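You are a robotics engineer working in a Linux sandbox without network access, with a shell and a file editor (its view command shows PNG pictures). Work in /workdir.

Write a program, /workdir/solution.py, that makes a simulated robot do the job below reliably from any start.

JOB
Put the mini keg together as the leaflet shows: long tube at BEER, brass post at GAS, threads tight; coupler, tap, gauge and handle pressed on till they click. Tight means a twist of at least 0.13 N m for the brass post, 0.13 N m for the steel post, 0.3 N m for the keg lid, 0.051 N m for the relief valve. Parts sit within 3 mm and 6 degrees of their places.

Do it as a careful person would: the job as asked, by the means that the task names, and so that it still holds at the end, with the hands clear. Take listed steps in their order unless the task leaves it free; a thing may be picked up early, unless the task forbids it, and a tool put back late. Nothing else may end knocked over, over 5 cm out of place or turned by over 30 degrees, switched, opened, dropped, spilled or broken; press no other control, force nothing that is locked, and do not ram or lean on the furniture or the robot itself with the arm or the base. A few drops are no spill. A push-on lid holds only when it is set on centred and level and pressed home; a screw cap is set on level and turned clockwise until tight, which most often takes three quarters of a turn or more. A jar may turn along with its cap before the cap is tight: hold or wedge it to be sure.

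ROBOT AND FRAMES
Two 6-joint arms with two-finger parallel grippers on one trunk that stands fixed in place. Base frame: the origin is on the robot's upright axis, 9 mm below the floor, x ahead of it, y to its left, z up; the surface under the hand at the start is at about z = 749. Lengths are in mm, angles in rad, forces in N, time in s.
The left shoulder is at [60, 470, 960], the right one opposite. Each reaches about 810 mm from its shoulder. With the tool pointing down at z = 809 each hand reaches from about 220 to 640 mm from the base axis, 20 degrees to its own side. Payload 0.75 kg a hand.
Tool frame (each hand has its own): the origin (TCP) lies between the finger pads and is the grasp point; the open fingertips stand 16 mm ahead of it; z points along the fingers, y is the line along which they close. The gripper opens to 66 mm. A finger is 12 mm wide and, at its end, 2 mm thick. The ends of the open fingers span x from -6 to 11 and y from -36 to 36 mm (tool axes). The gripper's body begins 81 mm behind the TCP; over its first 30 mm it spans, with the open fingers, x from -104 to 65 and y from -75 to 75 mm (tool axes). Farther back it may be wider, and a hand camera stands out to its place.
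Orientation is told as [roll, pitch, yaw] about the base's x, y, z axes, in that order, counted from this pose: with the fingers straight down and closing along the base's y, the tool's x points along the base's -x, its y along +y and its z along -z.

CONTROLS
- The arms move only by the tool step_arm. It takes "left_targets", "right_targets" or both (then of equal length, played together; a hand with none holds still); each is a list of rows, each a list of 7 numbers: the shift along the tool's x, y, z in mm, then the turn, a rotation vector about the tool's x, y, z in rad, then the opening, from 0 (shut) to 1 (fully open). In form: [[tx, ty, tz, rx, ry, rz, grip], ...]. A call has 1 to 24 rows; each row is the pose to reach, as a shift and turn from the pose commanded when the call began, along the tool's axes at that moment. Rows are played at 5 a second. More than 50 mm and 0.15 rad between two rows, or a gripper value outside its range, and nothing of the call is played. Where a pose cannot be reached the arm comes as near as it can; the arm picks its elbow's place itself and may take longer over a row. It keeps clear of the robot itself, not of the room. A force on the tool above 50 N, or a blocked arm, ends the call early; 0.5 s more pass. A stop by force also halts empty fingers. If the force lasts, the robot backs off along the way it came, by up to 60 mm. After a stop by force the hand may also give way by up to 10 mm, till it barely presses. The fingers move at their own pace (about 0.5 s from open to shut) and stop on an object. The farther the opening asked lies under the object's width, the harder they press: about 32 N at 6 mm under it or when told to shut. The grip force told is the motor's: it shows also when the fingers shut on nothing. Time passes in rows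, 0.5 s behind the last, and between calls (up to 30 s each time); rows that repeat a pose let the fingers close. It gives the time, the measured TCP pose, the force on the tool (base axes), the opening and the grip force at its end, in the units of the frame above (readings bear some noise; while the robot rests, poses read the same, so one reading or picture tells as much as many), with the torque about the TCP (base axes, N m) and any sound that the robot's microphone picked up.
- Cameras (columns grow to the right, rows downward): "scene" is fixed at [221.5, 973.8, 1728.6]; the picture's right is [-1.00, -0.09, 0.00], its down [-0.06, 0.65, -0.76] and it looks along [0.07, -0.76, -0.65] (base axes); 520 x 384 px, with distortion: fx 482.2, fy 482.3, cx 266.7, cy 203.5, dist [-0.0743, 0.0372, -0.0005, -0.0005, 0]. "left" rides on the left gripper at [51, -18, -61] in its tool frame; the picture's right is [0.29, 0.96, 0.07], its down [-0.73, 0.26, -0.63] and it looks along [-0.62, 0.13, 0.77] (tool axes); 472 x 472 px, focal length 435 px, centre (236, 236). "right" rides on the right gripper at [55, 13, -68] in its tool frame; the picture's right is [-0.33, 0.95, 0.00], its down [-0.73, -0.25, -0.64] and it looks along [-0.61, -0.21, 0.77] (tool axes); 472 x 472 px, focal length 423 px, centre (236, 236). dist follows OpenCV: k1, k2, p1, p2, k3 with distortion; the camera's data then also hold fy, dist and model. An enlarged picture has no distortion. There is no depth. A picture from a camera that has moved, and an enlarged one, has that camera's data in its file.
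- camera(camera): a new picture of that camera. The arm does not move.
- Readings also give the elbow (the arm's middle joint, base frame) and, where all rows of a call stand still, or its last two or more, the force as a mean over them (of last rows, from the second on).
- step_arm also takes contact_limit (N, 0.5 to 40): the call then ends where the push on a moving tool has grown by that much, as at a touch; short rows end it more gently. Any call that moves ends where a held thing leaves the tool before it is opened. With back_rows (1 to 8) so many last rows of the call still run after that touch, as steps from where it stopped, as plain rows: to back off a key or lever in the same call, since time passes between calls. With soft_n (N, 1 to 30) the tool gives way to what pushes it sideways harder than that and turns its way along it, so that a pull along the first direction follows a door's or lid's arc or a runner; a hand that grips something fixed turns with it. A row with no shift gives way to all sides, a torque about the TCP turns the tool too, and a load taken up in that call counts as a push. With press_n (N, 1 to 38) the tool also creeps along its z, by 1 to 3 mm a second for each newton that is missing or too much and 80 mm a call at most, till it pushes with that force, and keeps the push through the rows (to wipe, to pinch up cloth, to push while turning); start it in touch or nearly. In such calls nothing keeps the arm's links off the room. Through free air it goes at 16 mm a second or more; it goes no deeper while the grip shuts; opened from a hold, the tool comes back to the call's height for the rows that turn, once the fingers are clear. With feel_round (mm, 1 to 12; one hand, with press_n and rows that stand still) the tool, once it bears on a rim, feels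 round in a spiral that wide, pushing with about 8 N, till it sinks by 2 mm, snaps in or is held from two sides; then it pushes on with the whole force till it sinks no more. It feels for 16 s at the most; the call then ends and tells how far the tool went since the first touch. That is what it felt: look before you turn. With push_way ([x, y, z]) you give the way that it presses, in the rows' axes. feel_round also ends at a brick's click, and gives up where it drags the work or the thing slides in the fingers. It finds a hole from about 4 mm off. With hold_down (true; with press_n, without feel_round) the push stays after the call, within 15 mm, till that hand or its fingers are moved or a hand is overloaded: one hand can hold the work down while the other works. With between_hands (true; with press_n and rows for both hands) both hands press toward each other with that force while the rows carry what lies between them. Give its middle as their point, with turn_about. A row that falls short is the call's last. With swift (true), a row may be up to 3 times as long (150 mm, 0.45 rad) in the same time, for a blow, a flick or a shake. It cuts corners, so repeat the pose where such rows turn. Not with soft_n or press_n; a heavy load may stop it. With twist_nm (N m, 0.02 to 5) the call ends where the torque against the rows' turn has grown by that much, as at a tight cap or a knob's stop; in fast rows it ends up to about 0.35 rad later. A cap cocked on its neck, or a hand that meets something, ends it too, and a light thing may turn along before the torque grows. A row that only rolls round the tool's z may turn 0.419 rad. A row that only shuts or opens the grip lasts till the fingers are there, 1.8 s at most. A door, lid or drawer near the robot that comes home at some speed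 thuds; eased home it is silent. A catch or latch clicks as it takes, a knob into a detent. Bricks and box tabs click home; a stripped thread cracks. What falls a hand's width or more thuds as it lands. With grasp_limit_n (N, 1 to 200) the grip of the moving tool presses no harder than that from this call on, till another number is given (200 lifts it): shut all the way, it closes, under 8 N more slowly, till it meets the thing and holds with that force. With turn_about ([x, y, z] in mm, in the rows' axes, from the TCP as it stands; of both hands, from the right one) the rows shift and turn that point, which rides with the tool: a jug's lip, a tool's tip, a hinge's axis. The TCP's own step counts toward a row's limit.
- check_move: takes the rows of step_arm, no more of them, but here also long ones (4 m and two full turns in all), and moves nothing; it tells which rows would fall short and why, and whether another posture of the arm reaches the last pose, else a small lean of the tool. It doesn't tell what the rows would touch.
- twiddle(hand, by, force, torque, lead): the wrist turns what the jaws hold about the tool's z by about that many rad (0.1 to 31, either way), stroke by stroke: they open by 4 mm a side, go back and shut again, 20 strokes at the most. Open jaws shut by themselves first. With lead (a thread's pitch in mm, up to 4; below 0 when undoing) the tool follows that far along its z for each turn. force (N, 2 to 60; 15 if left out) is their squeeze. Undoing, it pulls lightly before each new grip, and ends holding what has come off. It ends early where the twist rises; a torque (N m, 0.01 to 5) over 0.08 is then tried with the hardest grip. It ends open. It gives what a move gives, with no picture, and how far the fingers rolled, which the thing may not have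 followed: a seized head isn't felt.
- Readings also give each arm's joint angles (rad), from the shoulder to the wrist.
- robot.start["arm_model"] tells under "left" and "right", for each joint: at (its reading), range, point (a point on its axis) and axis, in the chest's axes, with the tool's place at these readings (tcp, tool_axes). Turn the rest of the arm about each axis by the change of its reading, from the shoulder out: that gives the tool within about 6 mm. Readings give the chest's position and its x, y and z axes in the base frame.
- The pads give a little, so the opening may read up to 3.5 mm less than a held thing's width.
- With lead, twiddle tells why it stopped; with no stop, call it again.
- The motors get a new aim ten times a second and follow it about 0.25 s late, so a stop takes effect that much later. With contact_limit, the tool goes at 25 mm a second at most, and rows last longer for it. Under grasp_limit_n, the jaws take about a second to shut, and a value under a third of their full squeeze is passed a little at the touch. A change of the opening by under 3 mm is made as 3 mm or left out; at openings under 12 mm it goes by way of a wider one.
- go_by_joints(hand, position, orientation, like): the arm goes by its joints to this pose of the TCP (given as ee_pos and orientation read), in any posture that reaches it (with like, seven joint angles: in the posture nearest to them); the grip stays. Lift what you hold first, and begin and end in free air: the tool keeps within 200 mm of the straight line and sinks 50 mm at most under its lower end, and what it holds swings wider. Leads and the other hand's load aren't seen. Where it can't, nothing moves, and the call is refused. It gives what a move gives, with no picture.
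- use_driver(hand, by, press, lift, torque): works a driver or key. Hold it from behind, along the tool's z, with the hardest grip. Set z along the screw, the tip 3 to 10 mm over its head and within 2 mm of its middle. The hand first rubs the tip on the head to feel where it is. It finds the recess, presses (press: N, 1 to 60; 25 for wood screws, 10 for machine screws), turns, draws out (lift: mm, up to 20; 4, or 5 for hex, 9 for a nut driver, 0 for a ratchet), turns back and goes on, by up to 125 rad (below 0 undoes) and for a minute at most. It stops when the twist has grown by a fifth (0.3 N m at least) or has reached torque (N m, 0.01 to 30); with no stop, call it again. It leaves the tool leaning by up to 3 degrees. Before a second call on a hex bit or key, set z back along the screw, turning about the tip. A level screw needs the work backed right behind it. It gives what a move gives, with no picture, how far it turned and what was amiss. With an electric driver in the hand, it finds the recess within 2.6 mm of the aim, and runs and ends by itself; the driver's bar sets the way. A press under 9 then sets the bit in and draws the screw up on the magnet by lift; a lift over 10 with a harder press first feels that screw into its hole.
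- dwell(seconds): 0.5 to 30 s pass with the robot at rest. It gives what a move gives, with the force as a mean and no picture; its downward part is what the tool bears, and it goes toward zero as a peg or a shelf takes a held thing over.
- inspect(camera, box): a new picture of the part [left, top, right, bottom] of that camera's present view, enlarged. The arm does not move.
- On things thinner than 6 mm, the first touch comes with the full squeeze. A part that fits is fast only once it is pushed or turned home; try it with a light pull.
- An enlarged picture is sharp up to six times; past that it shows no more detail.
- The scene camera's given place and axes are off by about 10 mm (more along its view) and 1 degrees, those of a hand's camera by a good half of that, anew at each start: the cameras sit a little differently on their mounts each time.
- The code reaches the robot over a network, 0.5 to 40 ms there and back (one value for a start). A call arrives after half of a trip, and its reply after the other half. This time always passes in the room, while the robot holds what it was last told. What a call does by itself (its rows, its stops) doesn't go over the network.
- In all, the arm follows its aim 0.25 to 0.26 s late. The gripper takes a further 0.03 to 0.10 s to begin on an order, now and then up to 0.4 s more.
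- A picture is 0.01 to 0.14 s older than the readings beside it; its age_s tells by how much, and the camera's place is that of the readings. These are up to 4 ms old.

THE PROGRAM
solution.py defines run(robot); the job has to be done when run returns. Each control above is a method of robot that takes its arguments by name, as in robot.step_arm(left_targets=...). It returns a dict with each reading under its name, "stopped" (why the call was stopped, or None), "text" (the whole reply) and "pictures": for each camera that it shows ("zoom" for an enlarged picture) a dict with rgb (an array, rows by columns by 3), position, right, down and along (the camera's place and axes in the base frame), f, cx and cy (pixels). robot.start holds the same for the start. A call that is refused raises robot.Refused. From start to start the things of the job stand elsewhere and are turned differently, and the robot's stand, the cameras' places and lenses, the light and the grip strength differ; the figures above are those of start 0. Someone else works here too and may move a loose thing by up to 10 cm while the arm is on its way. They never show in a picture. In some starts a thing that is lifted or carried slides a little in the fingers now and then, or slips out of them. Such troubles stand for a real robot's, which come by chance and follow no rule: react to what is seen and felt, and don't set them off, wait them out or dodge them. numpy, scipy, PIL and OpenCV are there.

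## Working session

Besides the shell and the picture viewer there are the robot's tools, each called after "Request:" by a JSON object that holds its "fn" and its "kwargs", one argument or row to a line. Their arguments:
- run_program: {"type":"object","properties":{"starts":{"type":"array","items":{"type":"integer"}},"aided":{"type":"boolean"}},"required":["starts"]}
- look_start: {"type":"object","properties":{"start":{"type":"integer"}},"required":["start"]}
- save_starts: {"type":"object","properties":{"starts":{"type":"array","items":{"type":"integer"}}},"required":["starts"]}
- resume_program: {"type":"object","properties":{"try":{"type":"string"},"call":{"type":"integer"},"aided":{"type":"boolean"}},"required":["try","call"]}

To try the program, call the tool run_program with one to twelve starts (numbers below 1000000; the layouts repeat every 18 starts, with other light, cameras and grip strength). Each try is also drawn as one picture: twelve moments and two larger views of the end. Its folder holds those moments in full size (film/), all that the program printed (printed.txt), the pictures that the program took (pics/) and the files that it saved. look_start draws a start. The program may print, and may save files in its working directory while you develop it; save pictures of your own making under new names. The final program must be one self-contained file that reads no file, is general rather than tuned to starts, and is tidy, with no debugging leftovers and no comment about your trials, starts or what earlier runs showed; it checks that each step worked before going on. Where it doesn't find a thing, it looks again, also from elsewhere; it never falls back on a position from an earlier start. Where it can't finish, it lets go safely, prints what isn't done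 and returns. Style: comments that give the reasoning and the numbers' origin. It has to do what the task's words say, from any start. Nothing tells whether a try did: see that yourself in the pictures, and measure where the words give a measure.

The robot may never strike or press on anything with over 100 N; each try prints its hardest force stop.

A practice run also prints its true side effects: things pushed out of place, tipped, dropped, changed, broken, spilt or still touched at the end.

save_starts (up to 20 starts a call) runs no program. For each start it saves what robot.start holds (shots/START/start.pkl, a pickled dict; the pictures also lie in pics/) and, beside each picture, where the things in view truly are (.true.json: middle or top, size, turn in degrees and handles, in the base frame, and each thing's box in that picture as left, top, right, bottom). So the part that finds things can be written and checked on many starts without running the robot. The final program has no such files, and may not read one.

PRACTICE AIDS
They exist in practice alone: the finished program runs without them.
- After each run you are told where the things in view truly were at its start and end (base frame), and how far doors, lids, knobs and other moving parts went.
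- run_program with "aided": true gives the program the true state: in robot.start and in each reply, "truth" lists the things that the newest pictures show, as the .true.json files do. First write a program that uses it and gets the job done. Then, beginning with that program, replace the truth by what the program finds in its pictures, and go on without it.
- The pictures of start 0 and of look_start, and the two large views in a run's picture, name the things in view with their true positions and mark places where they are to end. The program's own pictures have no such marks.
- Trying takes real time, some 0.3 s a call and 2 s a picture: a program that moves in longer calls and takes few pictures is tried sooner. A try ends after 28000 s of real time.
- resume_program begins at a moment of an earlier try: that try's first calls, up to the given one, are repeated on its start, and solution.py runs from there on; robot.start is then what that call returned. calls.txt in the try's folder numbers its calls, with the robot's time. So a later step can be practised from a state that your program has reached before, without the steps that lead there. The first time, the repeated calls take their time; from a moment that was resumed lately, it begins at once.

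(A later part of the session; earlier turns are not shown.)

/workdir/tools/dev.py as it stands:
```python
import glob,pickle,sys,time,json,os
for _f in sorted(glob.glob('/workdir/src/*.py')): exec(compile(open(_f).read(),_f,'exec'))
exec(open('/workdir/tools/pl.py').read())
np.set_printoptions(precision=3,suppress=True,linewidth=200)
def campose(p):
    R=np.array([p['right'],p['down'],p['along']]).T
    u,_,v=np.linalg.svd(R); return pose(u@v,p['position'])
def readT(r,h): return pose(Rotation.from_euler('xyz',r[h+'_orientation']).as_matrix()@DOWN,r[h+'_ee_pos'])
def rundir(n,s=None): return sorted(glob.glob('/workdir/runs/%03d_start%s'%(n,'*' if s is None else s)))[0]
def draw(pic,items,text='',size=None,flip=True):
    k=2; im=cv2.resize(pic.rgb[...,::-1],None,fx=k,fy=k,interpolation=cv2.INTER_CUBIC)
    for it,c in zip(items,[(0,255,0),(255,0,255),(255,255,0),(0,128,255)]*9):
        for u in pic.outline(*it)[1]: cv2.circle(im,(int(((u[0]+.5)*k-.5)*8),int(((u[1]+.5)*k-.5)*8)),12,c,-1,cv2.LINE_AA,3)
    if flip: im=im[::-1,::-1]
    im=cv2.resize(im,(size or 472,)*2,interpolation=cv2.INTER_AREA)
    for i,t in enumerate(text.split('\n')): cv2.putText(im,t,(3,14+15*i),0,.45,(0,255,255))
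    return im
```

```bash
cd /workdir && for r in 026 027 028 029; do echo == $r; grep -E "roll|TRUTH|>>" runs/${r}_start7/log.txt | cut -c1-170 | head -42; done
```

```text
== 026
#261 354 TRUTH poppet [([389.0, 44.0, 918.0], 8.0, 0, [904.0, 932.0]), ([250.0, 31.0, 918.0], -98.0, 0, [904.0, 932.0])]
#307 409 TRUTH brass post [([390.0, 43.0, 920.0], -56.0, 0, [903.0, 938.0])]
#352 463 TRUTH steel post [([249.0, 31.0, 920.0], 168.0, 0, [903.0, 938.0])]
#362 487 roll 5.751 got 5.744 lag 0.005 moved [ 0.2  2.4 -1.1] F [-2.7  4.1 -3.8] Tz 0.03 19.4
#363 487 TRUTH brass post [([390.0, 45.0, 919.0], -23.0, 0, [902.0, 937.0])]
#367 500 roll 5.749 got 5.74 lag 0.006 moved [ 1.4  0.6 -1.1] F [-0.4  1.3  0.4] Tz 0.03 19.4
#368 500 TRUTH brass post [([390.0, 45.0, 918.0], 8.0, 0, [900.0, 935.0])]
#373 517 roll 5.752 got 5.745 lag 0.007 moved [ 1.4  3.3 -0.5] F [ 1.7 -0.1 -2.4] Tz 0.02 19.4
#374 517 TRUTH brass post [([391.0, 48.0, 917.0], 41.0, 0, [899.0, 935.0])]
#378 526   >> step_arm stopped in row 5 (left hand): the torque grew by the amount asked; the commanded pose is now the measured one {'stopped in row 5 (left hand)': 'the
#378 526 roll 5.75 got 0.788 lag 0.0 moved [-3.9 -1.9  0.3] F [-0.4 -1.6 -0.2] Tz -0.14 19.0
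#379 526 TRUTH brass post [([391.0, 47.0, 916.0], -5.0, 0, [899.0, 934.0])]
#393 548 roll 5.752 got 5.746 lag 0.006 moved [ 0.5  0.1 -1.3] F [ 0.9 -4.5  6.2] Tz 0.02 19.4
#394 548 TRUTH steel post [([251.0, 33.0, 919.0], -158.0, 0, [901.0, 937.0])]
#399 564 roll 5.753 got 5.749 lag 0.005 moved [-0.6 -0.4 -0.7] F [0.4 2.2 0.5] Tz 0.04 19.7
#400 564 TRUTH steel post [([251.0, 33.0, 918.0], -141.0, 0, [900.0, 935.0])]
#405 579 roll 5.756 got 5.75 lag 0.009 moved [-0.7 -0.1 -1.2] F [-1.5  1.4 -0.5] Tz 0.05 19.7
#406 579 TRUTH steel post [([251.0, 33.0, 916.0], -109.0, 0, [899.0, 934.0])]
#410 588   >> step_arm stopped in row 4 (left hand): the torque grew by the amount asked; the commanded pose is now the measured one {'stopped in row 4 (left hand)': 'the
#410 588 roll 5.749 got 0.74 lag 0.0 moved [1.  0.8 0.1] F [-0.5 -0.7  1.1] Tz -0.12 19.4
#411 588 TRUTH steel post [([251.0, 33.0, 916.0], -140.0, 0, [899.0, 934.0])]
== 027
== 028
#457 637 TRUTH seal [([321.0, 40.0, 909.0], -75.0, 16, [898.0, 920.0])]
#498 686 TRUTH lid [([321.0, 40.0, 920.0], -39.0, 0, [907.0, 933.0])]
#510 707 roll 5.752 got 5.745 lag 0.007 moved [-0.3 -0.  -1.7] F [-1.8  1.2 -0.2] Tz 0.08 60.9
#511 707 TRUTH lid [([321.0, 40.0, 918.0], -8.0, 0, [905.0, 931.0])]
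#526 738 roll 5.916 got 5.909 lag 18.857 moved [ 0.3  0.1 -1.9] F [-1.8 -1.4 -1. ] Tz 0.07 60.5
#527 738 TRUTH lid [([321.0, 40.0, 916.0], 13.0, 0, [903.0, 929.0])]
== 029
#510 707 roll 5.752 got 5.749 lag 0.006 moved [-0.   0.1 -2.1] F [-0.6 -0.6  0.7] Tz 0.04 60.5
#511 707 TRUTH lid [([321.0, 40.0, 918.0], -9.0, 0, [905.0, 931.0])]
#522 726 roll 5.756 got 5.747 lag 0.011 moved [-0.3 -0.3 -2.2] F [-2.9  0.9  0.3] Tz 0.07 61.5
#523 726 TRUTH lid [([321.0, 40.0, 916.0], 22.0, 0, [903.0, 929.0])]
#532 743   >> step_arm stopped in row 21 (left hand): the torque grew by the amount asked; the commanded pose is now the measured one {'stopped in row 21 (left hand)': 't
#532 743 roll 5.755 got 5.492 lag 0.0 moved [ 0.6  0.1 -1.9] F [ 0.5 -0.4  6.3] Tz -0.23 60.9
#533 743 TRUTH lid [([321.0, 40.0, 914.0], 72.0, 0, [901.0, 927.0])]
#536 746 roll 0.04 got 0.004 lag 0.042 moved [-0. -0.  0.] F [-0.2 -1.2  4.6] Tz 0.22 60.5
#537 747 roll 0.04 got 0.034 lag 0.048 moved [-0.   0.1 -0. ] F [-2.5  2.1 -2.8] Tz 0.23 60.5
#538 748 roll 0.04 got 0.041 lag 0.047 moved [-0.1 -0.   0. ] F [-3.   1.  -4.4] Tz 0.29 60.5
#539 750 roll 0.04 got 0.04 lag 0.047 moved [-0.1  0.1 -0. ] F [-3.6  1.7 -6.7] Tz 0.35 60.5
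#540 751 roll 0.04 got 0.036 lag 0.051 moved [-0.2  0.2  0. ] F [-3.5  4.7 -7. ] Tz 0.36 60.5
#541 752 roll 0.04 got 0.041 lag 0.05 moved [ 0.1 -0.1  0. ] F [ 1.  -2.3  1.7] Tz 0.41 60.5
#542 753 roll 0.04 got 0.033 lag 0.056 moved [-0.2  0.2  0. ] F [-0.5  1.6  0. ] Tz 0.41 60.5
#543 754 roll 0.04 got 0.044 lag 0.052 moved [ 0.1  0.  -0.1] F [-0.1 -2.3  1.9] Tz 0.37 60.5
#544 755 roll 0.04 got 0.039 lag 0.053 moved [ 0.  0. -0.] F [-1.  -1.6  5.5] Tz 0.4 60.5
#545 756 roll 0.04 got 0.021 lag 0.072 moved [ 0. -0. -0.] F [-1.7  1.5  3.5] Tz 0.61 60.5
#546 758 roll 0.04 got 0.046 lag 0.066 moved [-0.1  0.4  0. ] F [ 0.3 -1.2 -1.5] Tz 0.58 60.5
#547 759 roll 0.04 got -0.0 lag 0.107 moved [ 0.  -0.1  0. ] F [0.2 0.5 0.5] Tz 0.74 60.5
#548 759 TRUTH lid [([321.0, 41.0, 914.0], 51.0, 0, [901.0, 927.0])]
#548 759 TRUTH mini keg [([321.0, 41.0, 825.0], -177.0, 0, [735.0, 914.0])]
#556 765 TRUTH lid [([321.0, 41.0, 914.0], 51.0, 0, [901.0, 927.0])]
```

```bash
cd /workdir && cat runs/027_start7/printed.txt | cut -c1-170 | head -30; for r in 023 024 025; do echo == $r; grep -E "roll 0\." runs/${r}_start7/log.txt | cut -c1-170 | head -20; done; echo == 030;  grep -E "roll|TRUTH valve|>>|SEEN valve" runs/030_start7/log.txt | cut -c1-150 | head -36
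```

```text
calls 430 clock 617.7 cpu 1 wall 16
Traceback (most recent call last):
  File "solution.py", line 1340, in run
    try: main(SPY,state)
         ~~~~^^^^^^^^^^^
  File "solution.py", line 1441, in main
    t=P['seal'][0]; fetch(R,t,0,16.87,2.5,force=2); sink(R,t,0); leave(R,t); checkpoint('seal',room)
                    ~~~~~^^^^^^^^^^^^^^^^^^^^^^^^^
  File "solution.py", line 1392, in fetch
    close_in(a,t.T@G.poses[i],0.8); take(a,t,G.widths[i],force); a.line(shifted(a.tool,EZ*rise),8)
                                    ~~~~^^^^^^^^^^^^^^^^^^^^^^^
  File "solution.py", line 1250, in take
    raise Trouble(f"the fingers missed the {thing.name}")
<run_path>.Trouble: the fingers missed the seal
== 023
== 024
== 025
== 030
#638 884 SEEN valve 0.649 [ 0.003 -0.109 26.189] [0.004 0.006 1.053]
#639 884 TRUTH valve [([321.0, 41.0, 939.0], 52.0, 0, [925.0, 952.0])]
#649 904 roll 5.753 got 5.748 lag 0.004 moved [-0.1 -0.4 -0.9] F [-1.  -0.3 -0.4] Tz 0.0 19.7
#650 904 TRUTH valve [([321.0, 41.0, 937.0], 81.0, 0, [923.0, 951.0])]
#661 923 roll 5.751 got 5.74 lag 0.011 moved [ 0.1  0.1 -1.3] F [-0.1 -2.7 -0.2] Tz 0.01 19.4
#662 923 TRUTH valve [([321.0, 41.0, 936.0], 113.0, 0, [922.0, 950.0])]
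#673 941 roll 5.751 got 5.744 lag 0.006 moved [ 0.4  0.4 -1.3] F [-1.3 -1.4 -0.9] Tz 0.0 19.7
#674 941 TRUTH valve [([321.0, 41.0, 935.0], 147.0, 0, [921.0, 949.0])]
#683 958   >> step_arm stopped in row 19 (left hand): the torque grew by the amount asked; the commanded pose is now the measured one {'stopped in row
#683 958 roll 5.756 got 4.9 lag 0.0 moved [-0.3 -1.6 -1.4] F [-1.3  1.  -0.3] Tz -0.04 19.7
#684 958 TRUTH valve [([321.0, 41.0, 934.0], -121.0, 0, [920.0, 948.0])]
#687 961 roll 0.04 got 0.029 lag 0.028 moved [0. 0. 0.] F [ 0.9 -2.2  2.1] Tz 0.06 19.0
#688 962 roll 0.04 got 0.042 lag 0.025 moved [ 0.1  0.1 -0.1] F [ 1.7 -2.5  2.9] Tz 0.04 19.0
#689 963 roll 0.04 got 0.04 lag 0.026 moved [-0.1 -0.  -0. ] F [ 1.7 -2.6  3.1] Tz 0.05 19.0
#690 964 roll 0.04 got 0.032 lag 0.034 moved [-0.   0.2  0.1] F [-2.7  3.5 -6.6] Tz 0.07 19.0
#691 966 roll 0.04 got 0.046 lag 0.028 moved [ 0.  -0.1 -0.1] F [-2.1  2.2 -0.6] Tz 0.04 19.0
#692 967 roll 0.04 got 0.034 lag 0.034 moved [ 0.1  0.  -0. ] F [ 1.2 -2.4  3.8] Tz 0.09 19.0
#693 968 roll 0.04 got 0.042 lag 0.032 moved [-0. -0.  0.] F [ 0.3 -0.8  0.5] Tz 0.07 19.0
#694 969 roll 0.04 got 0.029 lag 0.042 moved [ 0.2  0.1 -0. ] F [-1.9  1.6  4.3] Tz 0.24 19.0
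#695 970 roll 0.04 got 0.035 lag 0.047 moved [ 0.  0. -0.] F [-0.4  1.4  1.9] Tz 0.3 19.0
#696 971 roll 0.04 got 0.036 lag 0.051 moved [-0.1  0.1 -0. ] F [-0.8 -1.  -1.7] Tz 0.34 19.0
#697 973 roll 0.04 got 0.039 lag 0.052 moved [ 0.  0. -0.] F [-2.2  2.6 -1.4] Tz 0.37 19.0
#698 974 roll 0.04 got 0.043 lag 0.049 moved [-0. -0.  0.] F [-2.3  2.7 -1.6] Tz 0.33 18.7
#699 975 roll 0.04 got 0.036 lag 0.053 moved [-0.1  0.  -0. ] F [-2.2  3.8 -1.7] Tz 0.38 18.7
#700 976 roll 0.04 got 0.034 lag 0.059 moved [ 0.2 -0.   0. ] F [ 1.  -3.1  3.1] Tz 0.43 18.7
#701 976 TRUTH valve [([321.0, 41.0, 934.0], -136.0, 0, [920.0, 948.0])]
#860 1185   >> go_by_joints None {'heard': 'snap'}grep: runs/025_start7/log.txt: No such file or directory
```

```bash
cd /workdir && grep -n "top_grasp(" exp/*.py | cut -c1-200 | head; grep -E "push|SEEN|TRUTH|>>|turn" runs/031_start7/log.txt | cut -c1-190 | head -50; grep -rl "roll 0\.0" runs/*/log.txt
```

```text
exp/e15.py:57:def top_grasp(a,t,tip_z,width,q5=-2.85,yaw=None):
exp/e20.py:5:    T=top_grasp(L,t,5,55.6*s); run_down(L,t,T,12,.1); checkpoint('lidsnug',room); tighten(L,t,.45); off(L); watch(R,t.place,.5,[t,room.keg]); seen(L,t); checkpoint('lidtight',room)
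exp/e20.py:8:    T=top_grasp(L,t,5,18*s); run_down(L,t,T,6,.05); checkpoint('valvesnug',room); tighten(L,t,1,14); off(L)
exp/e21.py:4:    T=top_grasp(L,t,5,55.6*s); run_down(L,t,T,12,.1); checkpoint('lidsnug',room); tighten(L,t,.45); off(L); watch(R,t.place,.5,[t,room.keg]); seen(L,t); checkpoint('lidtight',room)
exp/e21.py:7:    T=top_grasp(L,t,5,18*s); run_down(L,t,T,6,.05); checkpoint('valvesnug',room); tighten(L,t,1,14); off(L)
exp/e22.py:23:    T=top_grasp(a,t,tip,width*s,yaw=y); watch(other_arm(a),t.place+5*EZ,0.3,[t,keg],(a.tool@a.mount)[:3,3]-t.place); a.grip(0,grasp_limit_n=200); log('turn',turn,a.width)
exp/e22.py:32:    T=top_grasp(L,t,5,18*s); run_down(L,t,T,6,.05); checkpoint('valvesnug',room); tighten(L,t,1,14); off(L)
exp/e23.py:22:    T=top_grasp(a,t,tip,width*s,yaw=y); a.grip(0,grasp_limit_n=12); log('turn',turn,a.width)
#885 1210 push 0 [ 0.821  0.301 -0.25  -0.004  0.002  0.003] [ 6.1 -6.6 12.5] 14.6 None
#886 1211 push 4 [ 0.922  0.104 -0.355 -0.006 -0.     0.003] [ 4.6 -5.4 15. ] 14.6 None
#887 1212 push 8 [ 0.414  0.8   -0.452 -0.002  0.002  0.003] [-3.6  4.7  8.9] 14.6 None
#888 1212 push 12 [ 0.313  0.9   -0.452 -0.002  0.002  0.003] [-4.5  3.2 13.2] 14.6 None
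#889 1213 push 16 [ 0.209  1.1   -0.653 -0.002  0.002  0.003] [-1.6  1.4 19.9] 14.6 None
#890 1214 push 20 [ 0.308  1.198 -0.649 -0.002  0.004  0.003] [-0.9 -0.2 19.3] 14.6 None
#891 1215 push 24 [ 0.206  1.298 -0.749 -0.002  0.004  0.003] [-1.5  1.3 22.1] 14.6 None
#892 1215   >> go_by_joints None {'heard': 'snap'}
#892 1215 push 28 [ 0.505  1.102 -1.554 -0.004  0.002  0.003] [ 0.5 -2.2 22.9] 15.0 snap
#893 1216 push 32 [ 0.708  0.903 -1.653 -0.004  0.002  0.003] [ 6.1 -7.2 37.5] 15.0 None
#900 1219 SEEN coupler 0.424 [-62.676   0.406  16.266] [ 0.003 -0.006 -0.075]
#901 1219 TRUTH coupler [([391.0, 52.0, 944.0], 179.0, 0, [914.0, 974.0])]
#903 1221 TRUTH gauge [([415.0, -196.0, 745.0], -71.0, 90, [735.0, 754.0])]
#903 1221 TRUTH mini keg [([321.0, 41.0, 825.0], -177.0, 0, [735.0, 914.0])]
#944 1269 SEEN gauge 0.527 [-62.779  -0.531  59.831] [-0.016  0.001  0.011]
#945 1269 TRUTH gauge [([392.0, 45.0, 993.0], -177.0, 0, [963.0, 1023.0])]
#953 1289 turn -0.011 18.7
#957 1293 TRUTH gauge [([391.0, 45.0, 993.0], -177.0, 0, [963.0, 1023.0])]
#957 1293 TRUTH mini keg [([321.0, 41.0, 825.0], -177.0, 0, [735.0, 914.0])]
#970 1310   >> go_by_joints None {'heard': 'snap'}
#971 1311 push 0 [ -2.411   7.81  -14.772   0.003   0.002   0.002] [-7.9 13.5 -2.1] 9.2 None
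#972 1311 push 4 [ -0.909   7.419 -15.975   0.002  -0.      0.006] [-8.  13.6  1.2] 9.2 None
#973 1312 push 8 [ -0.392   7.318 -16.065   0.008   0.002   0.008] [-9.4 12.8  5.2] 8.8 None
#974 1313 push 12 [  0.124   6.917 -16.055   0.009   0.004   0.008] [-6.3 12.2 10.8] 8.8 None
#975 1314 push 16 [  0.419   6.92  -16.061   0.008   0.002   0.008] [-5.7  9.  14.6] 8.8 None
#976 1314 push 20 [  0.422   7.018 -16.356   0.009   0.004   0.008] [-9.3 14.5 14.2] 8.8 None
#977 1315 push 24 [  1.613   7.624 -18.352   0.012   0.006   0.011] [-3.1  8.1 19.1] 9.2 None
runs/017_start7/log.txt
runs/029_start7/log.txt
runs/030_start7/log.txt
runs/031_start7/log.txt
```

```bash
cd /workdir && grep -E "roll|>>|TRUTH" runs/017_start7/log.txt | cut -c1-170 | tail -26; grep -n "top_grasp\|run_down" runs/026_start7/*.py 2>/dev/null | tail -3; ls runs/026_start7; grep -n "go_by_joints\|step_arm" runs/026_start7/calls.txt | sed -n '1,3p' | cut -c1-200; tail -30 runs/031_start7/printed.txt | cut -c1-250
```

```text
#234 358 roll -5.8 {} got -5.791 lag -0.003 moved [ 0.014 -1.301  0.3  ] F [-2.2  3.1 -1.1] T [-0.11 -0.09  0.01] 32.6
#236 362   >> step_arm stopped in row 8 (left hand): the torque grew by the amount asked; the commanded pose is now the measured one {'stopped in row 8 (left hand)': 'the
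#236 362 roll 2.0 {'twist_nm': 0.1} got 0.958 lag 1.046 moved [ 0.501 -0.095 -0.104] F [ 0.1 -1.8  0.1] T [-0.15  0.08 -0.12] 26.2
#237 362 TRUTH brass post [([390.0, 48.0, 916.0], 119.0, 0, [899.0, 934.0])]
#240 364 roll 0.03 {} got 0.002 lag 0.028 moved [-0.001  0.1   -0.   ] F [ 1.1 -1.8 -0.3] T [0.1  0.15 0.12] 26.2
#241 366 roll 0.03 {} got 0.032 lag 0.025 moved [ 0.001 -0.099 -0.002] F [ 2.2 -3.1 -0.6] T [0.09 0.1  0.14] 26.2
#242 367 roll 0.03 {} got 0.034 lag 0.022 moved [ 0.201 -0.099 -0.1  ] F [ 2.7 -5.1  7.5] T [0.25 0.1  0.13] 26.2
#243 367 TRUTH brass post [([390.0, 48.0, 916.0], 115.0, 0, [899.0, 934.0])]
#243 367 TRUTH mini keg [([320.0, 42.0, 825.0], -175.0, 0, [735.0, 914.0])]
#244 368 roll 0.03 {} got 0.023 lag 0.029 moved [-0.201  0.098  0.102] F [-3.2  3.7 -0.2] T [-0.23 -0.38  0.14] 26.2
#245 370 roll 0.03 {} got 0.016 lag 0.043 moved [-0.001  0.101 -0.001] F [-3.7  5.2 -0.7] T [-0.13 -0.25  0.38] 26.2
#246 371 roll 0.03 {} got 0.039 lag 0.034 moved [ 0.101 -0.203  0.004] F [-2.9  1.7 -0.4] T [-0.15 -0.34  0.36] 26.2
#247 371 TRUTH brass post [([390.0, 48.0, 916.0], 113.0, 0, [899.0, 934.0])]
#247 371 TRUTH mini keg [([320.0, 42.0, 825.0], -175.0, 0, [735.0, 914.0])]
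#248 373 roll 0.03 {} got 0.021 lag 0.043 moved [ 0.1    0.101 -0.001] F [ 1.1 -2.7  0.5] T [ 0.08 -0.06  0.35] 26.2
#249 374 roll 0.03 {} got 0.038 lag 0.035 moved [ 0.1    0.002 -0.003] F [ 0.9 -2.5  1.6] T [ 0.02 -0.03  0.36] 26.2
#250 375 roll 0.03 {} got 0.032 lag 0.033 moved [0.097 0.301 0.099] F [-3.1  4.4 -0.7] T [-0.14 -0.25  0.31] 25.8
#251 375 TRUTH brass post [([390.0, 48.0, 916.0], 113.0, 0, [899.0, 934.0])]
#251 375 TRUTH mini keg [([320.0, 42.0, 825.0], -175.0, 0, [735.0, 914.0])]
#252 377 roll 0.03 {} got 0.028 lag 0.035 moved [ 0.199  0.102 -0.002] F [-0.3 -0.6 -0.1] T [ 0.03 -0.07  0.24] 25.8
#253 378 roll 0.03 {} got 0.037 lag 0.029 moved [ 0.393  0.501 -0.1  ] F [-1.8  3.7  0.2] T [-0.1  -0.31  0.22] 25.8
#254 379 roll 0.03 {} got 0.036 lag 0.022 moved [ 0.301  0.002 -0.001] F [ 4.2 -5.1  7.5] T [0.15 0.02 0.17] 25.5
#255 379 TRUTH brass post [([390.0, 48.0, 916.0], 113.0, 0, [899.0, 934.0])]
#255 379 TRUTH mini keg [([320.0, 42.0, 825.0], -175.0, 0, [735.0, 914.0])]
#256 381 roll 0.03 {} got 0.028 lag 0.024 moved [ 0.097  0.301 -0.001] F [-1.7  2.3 -0.1] T [-0.2  -0.22  0.16] 25.5
#257 382 roll 0.03 {} got 0.032 lag 0.022 moved [0.399 0.103 0.098] F [0.2 0.9 0.7] T [-0.03 -0.22  0.14] 25.2
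1417:def top_grasp(a,t,tip_z,width,q5=-2.85,yaw=None):
1425:def run_down(a,t,T,force,twist=0.06):
1439:        t=P[n][0]; T=top_grasp(L,t,16,20.5); run_down(L,t,T,10); L.line(shifted(L.tool,EZ*40),8,1)
calls.pkl
calls.txt
ck_posts.pkl
ck_snug.pkl
film
film.png
log.txt
pics
printed.txt
solution.py
3:3 2.7 s step_arm
4:4 3.8 s step_arm
7:7 5.1 s step_arm
calls 978 clock 1315.1 cpu 6 wall 154
Traceback (most recent call last):
  File "solution.py", line 1410, in run
    try: main(SPY,state)
         ~~~~^^^^^^^^^^^
  File "solution.py", line 1578, in main
    push(room,t,top,w)
    ~~~~^^^^^^^^^^^^^^
  File "solution.py", line 1560, in push
    bear(a,T,f); log('push',f,difference(a.tool,T),a.force,a.width,a.reply.get('heard'))
    ~~~~^^^^^^^
  File "solution.py", line 1552, in bear
    a.hop(goal-a.lead-a.lag(goal,way)+a.lag(goal,a.way)+force*levers/300)
    ~~~~~^^^^^^^^^^^^^^^^^^^^^^^^^^^^^^^^^^^^^^^^^^^^^^^^^^^^^^^^^^^^^^^^
  File "solution.py", line 831, in hop
    raise Trouble(f"the {self.side} arm was refused a move: {refusal}") from None
<run_path>.Trouble: the left arm was refused a move: it found no way there; nothing moved
```

```bash
cd /workdir && python3 - <<'E'
import pickle
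L=pickle.load(open('exp/lay.pkl','rb'))
for i in range(18):
    k=[t for t in L[i] if t['name']=='mini keg'][0]
    o=[(t['name'][:6],[int(x) for x in t['centre'][:2]],int(t['yaw'])) for t in L[i] if t['name'] in('leaflet',) or 'rack' in t['name'] or 'board' in t['name']]
    print(i,k['centre'],k['yaw'],o)
E
cat tools/lay3.py | head -30
```

```text
0 [440.0, -117.0, 830.0] -115.0 [('tube r', [499, 124], -70), ('drying', [438, -436], -97)]
1 [402.0, -98.0, 826.0] -84.0 [('tube r', [583, 26], -84), ('drying', [476, -418], -91)]
2 [411.0, -19.0, 812.0] -140.0 [('tube r', [450, 300], -102), ('drying', [501, -235], -94)]
3 [530.0, 7.0, 839.0] 52.0 [('drying', [514, -292], -77), ('tube r', [525, 250], -93)]
4 [507.0, 41.0, 814.0] -4.0 [('drying', [489, -228], -88), ('tube r', [486, 302], -74)]
5 [319.0, 143.0, 825.0] -105.0 [('drying', [401, -139], -99), ('tube r', [599, 326], -110)]
6 [397.0, -79.0, 828.0] -3.0 [('tube r', [566, 154], -93), ('drying', [533, -444], -93)]
7 [319.0, 37.0, 825.0] -175.0 [('tube r', [552, 287], -79), ('drying', [505, -244], -75)]
8 [425.0, -139.0, 815.0] 12.0 [('drying', [393, -408], -105), ('tube r', [499, 157], -140)]
9 [515.0, -3.0, 830.0] -101.0 [('tube r', [521, 222], -102), ('drying', [540, -303], -75)]
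10 [551.0, 38.0, 819.0] -84.0 [('tube r', [465, 345], -69), ('drying', [576, -229], -79)]
11 [480.0, -27.0, 813.0] -145.0 [('drying', [565, -260], -93), ('tube r', [654, 252], -104)]
12 [384.0, -101.0, 819.0] 55.0 [('tube r', [457, 210], -80), ('drying', [502, -332], -89)]
13 [500.0, -13.0, 820.0] -86.0 [('tube r', [544, 217], -85), ('drying', [512, -331], -86)]
14 [474.0, -4.0, 823.0] 145.0 [('tube r', [533, 291], -100), ('drying', [605, -302], -92)]
15 [473.0, 62.0, 821.0] -8.0 [('tube r', [513, 337], -90), ('drying', [431, -302], -71)]
16 [439.0, -92.0, 820.0] 65.0 [('tube r', [484, 243], -87), ('drying', [443, -354], -95)]
17 [486.0, -59.0, 816.0] -70.0 [('tube r', [369, 218], -67)]
exec(open('/workdir/tools/dev.py').read())
import collections
def things(s):
    T={}
    for c in ('scene','left','right'):
        for t in json.load(open(f'/workdir/shots/{s}/pics/000_{c}.true.json'))['things']: T[(t['name'],tuple(t['centre']))]=t
    return list(T.values())
S=sorted(int(x) for x in os.listdir('/workdir/shots')); LAY={}
tilts=collections.defaultdict(collections.Counter); var=[]
for l in range(18):
    U=[]
    for s in S:
        if s%18!=l: continue
        for t in things(s):
            tilts[t['name']][t['tilt']]+=1
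            m=[u for u in U if u['name']==t['name'] and (t['name']!='poppet' or norm(np.subtract(u['centre'],t['centre']))<20)]
            if not m: U.append(t)
            elif norm(np.subtract(m[0]['centre'],t['centre']))>8 or abs(m[0]['tilt']-t['tilt'])>5 or abs(wrap(np.radians(m[0]['yaw']-t['yaw'])))>.2: var.append((s,t['name'],m[0]['centre'],t['centre'],m[0]['tilt'],t['tilt'],m[0]['yaw'],t['yaw']))
    LAY[l]=U
pickle.dump(LAY,open('/workdir/exp/lay.pkl','wb'))
print({k:dict(v) for k,v in tilts.items()}); print([len(LAY[l]) for l in LAY]); print(len(var)); [print(v) for v in var[:14]]
ims=[]
for l,U in LAY.items():
    k=.36; im=np.full((250,500,3),255,np.uint8); f=lambda x,y:(int(250-y*k),int(250-(x-160)*k))
    for y in(470,-470): cv2.circle(im,f(60,y),int(565*k),(200,230,200),1)
    for t in U:
        x,y,z=t['centre']; n=t['name']
        if n in('mini keg','keg lid','lid seal'): cv2.circle(im,f(x,y),int(t['size'][0]/2*k),(0,0,200) if 'seal' in n else (0,0,0),1)
        elif n in('tube rack','drying board','mini keg leaflet'):
            P=[f(*(rz(np.radians(t['yaw']))@[a*t['size'][0]/2,b*t['size'][1]/2,0]+[x,y,0])[:2]) for a,b in((1,1),(1,-1),(-1,-1),(-1,1))]; cv2.polylines(im,[np.array(P)],True,(0,120,200))
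```

```bash
cd /workdir && grep -n "def sight_fit" -A28 old/src_ctx3/*.py | cut -d- -f3- | cut -c1-170; grep -hE "SEEN|sight|hand" runs/026_start7/log.txt runs/028_start7/log.txt runs/029_start7/log.txt runs/030_start7/log.txt | cut -c1-150 | head -50
```

```text
old/src_ctx3/65_handling.py:78:def sight_fit(arm, keg, point):
    """Measure with both cameras where the held part is against the keg, near that point."""
    room, thing = arm.room, arm.held
    span = 60 + 2 * thing.shape[0].r.max()
    wide, near = [[each.look(point, size) for each in room.arms] for size in (220, span)]
    hiding = room.solids([keg])
    fit = locate(wide[::1 if room.arms[1] is arm else -1], keg.shape, keg.T, 6, spread([2, 2, 0.1], [1e-4, 1e-4, 0.03]), hiding)
    log("  keg", fit.score, difference(fit.T, keg.T))
    room.move_keg(fit.T)
    for pair in zip(wide, near):
        # What is left of a camera's error shifts keg and part alike, so the keg tells it.
        own = fit_outline(pair, keg.shape, keg.T, spread(0.5, 0.002), hiding, (5, 3, 2, 1.3, 1))
        for picture in pair:
            picture.camera = keg.T @ inv(own.T) @ picture.camera
            cover_fingers(picture, room.arms, arm)
    pivot = lever(apply(arm.tool, PINCH) - thing.place)
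    prior = pivot.T @ spread([2, 0.7, 2], [0.03, 0.06, 0.03], arm.tool[:3, :3]) @ pivot
    fit = locate(near[::1 if room.arms[1] is arm else -1], thing.shape, thing.T, 8, prior, room.solids([thing]))
    log("  part", fit.score, fit.count, difference(fit.T, thing.T), "in keg", apply(inv(keg.T), fit.T[:3, 3]) / room.scale)
    thing.T, thing.in_hand = fit.T, inv(arm.tool) @ fit.T
    return fit
#260 354 SEEN poppet 0.611 [62.024 -0.047  7.405] [-0.004  0.014  2.363]
#306 409 SEEN brass post 0.608 [-63.024  -0.01    6.61 ] [-0.002  0.011 -1.059]
#351 463 SEEN steel post 0.61 [63.035 -0.454  6.791] [-0.015  0.017  2.842]
#378 526   >> step_arm stopped in row 5 (left hand): the torque grew by the amount asked; the commanded pose is now the measured one {'stopped in row 
#410 588   >> step_arm stopped in row 4 (left hand): the torque grew by the amount asked; the commanded pose is now the measured one {'stopped in row 
#456 637 SEEN seal 0.416 [0.609 0.852 9.7  ] [ 0.008 -0.038 -2.607]
#497 686 SEEN lid 0.466 [-0.482 -0.269 10.071] [ 0.008 -0.004 -1.57 ]
#532 743   >> step_arm stopped in row 21 (left hand): the torque grew by the amount asked; the commanded pose is now the measured one {'stopped in row
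#555 765 SEEN lid 0.477 [ 0.535 -0.568  4.362] [ 0.02  -0.006 -1.569]
#638 884 SEEN valve 0.649 [ 0.003 -0.109 26.189] [0.004 0.006 1.053]
#683 958   >> step_arm stopped in row 19 (left hand): the torque grew by the amount asked; the commanded pose is now the measured one {'stopped in row
#751 1054 SEEN coupler 0.531 [-62.669   0.486  17.458] [ 0.007  0.005 -2.049]
#790 1094 SEEN coupler 0.417 [-62.879   0.223  16.975] [-0.002  0.013 -2.065]
#837 1157 SEEN tap 0.534 [62.648  0.069 17.147] [-0.    -0.001  0.031]
#874 1193 SEEN tap 0.41 [63.094  0.627 16.546] [-0.001 -0.002  0.025]
```

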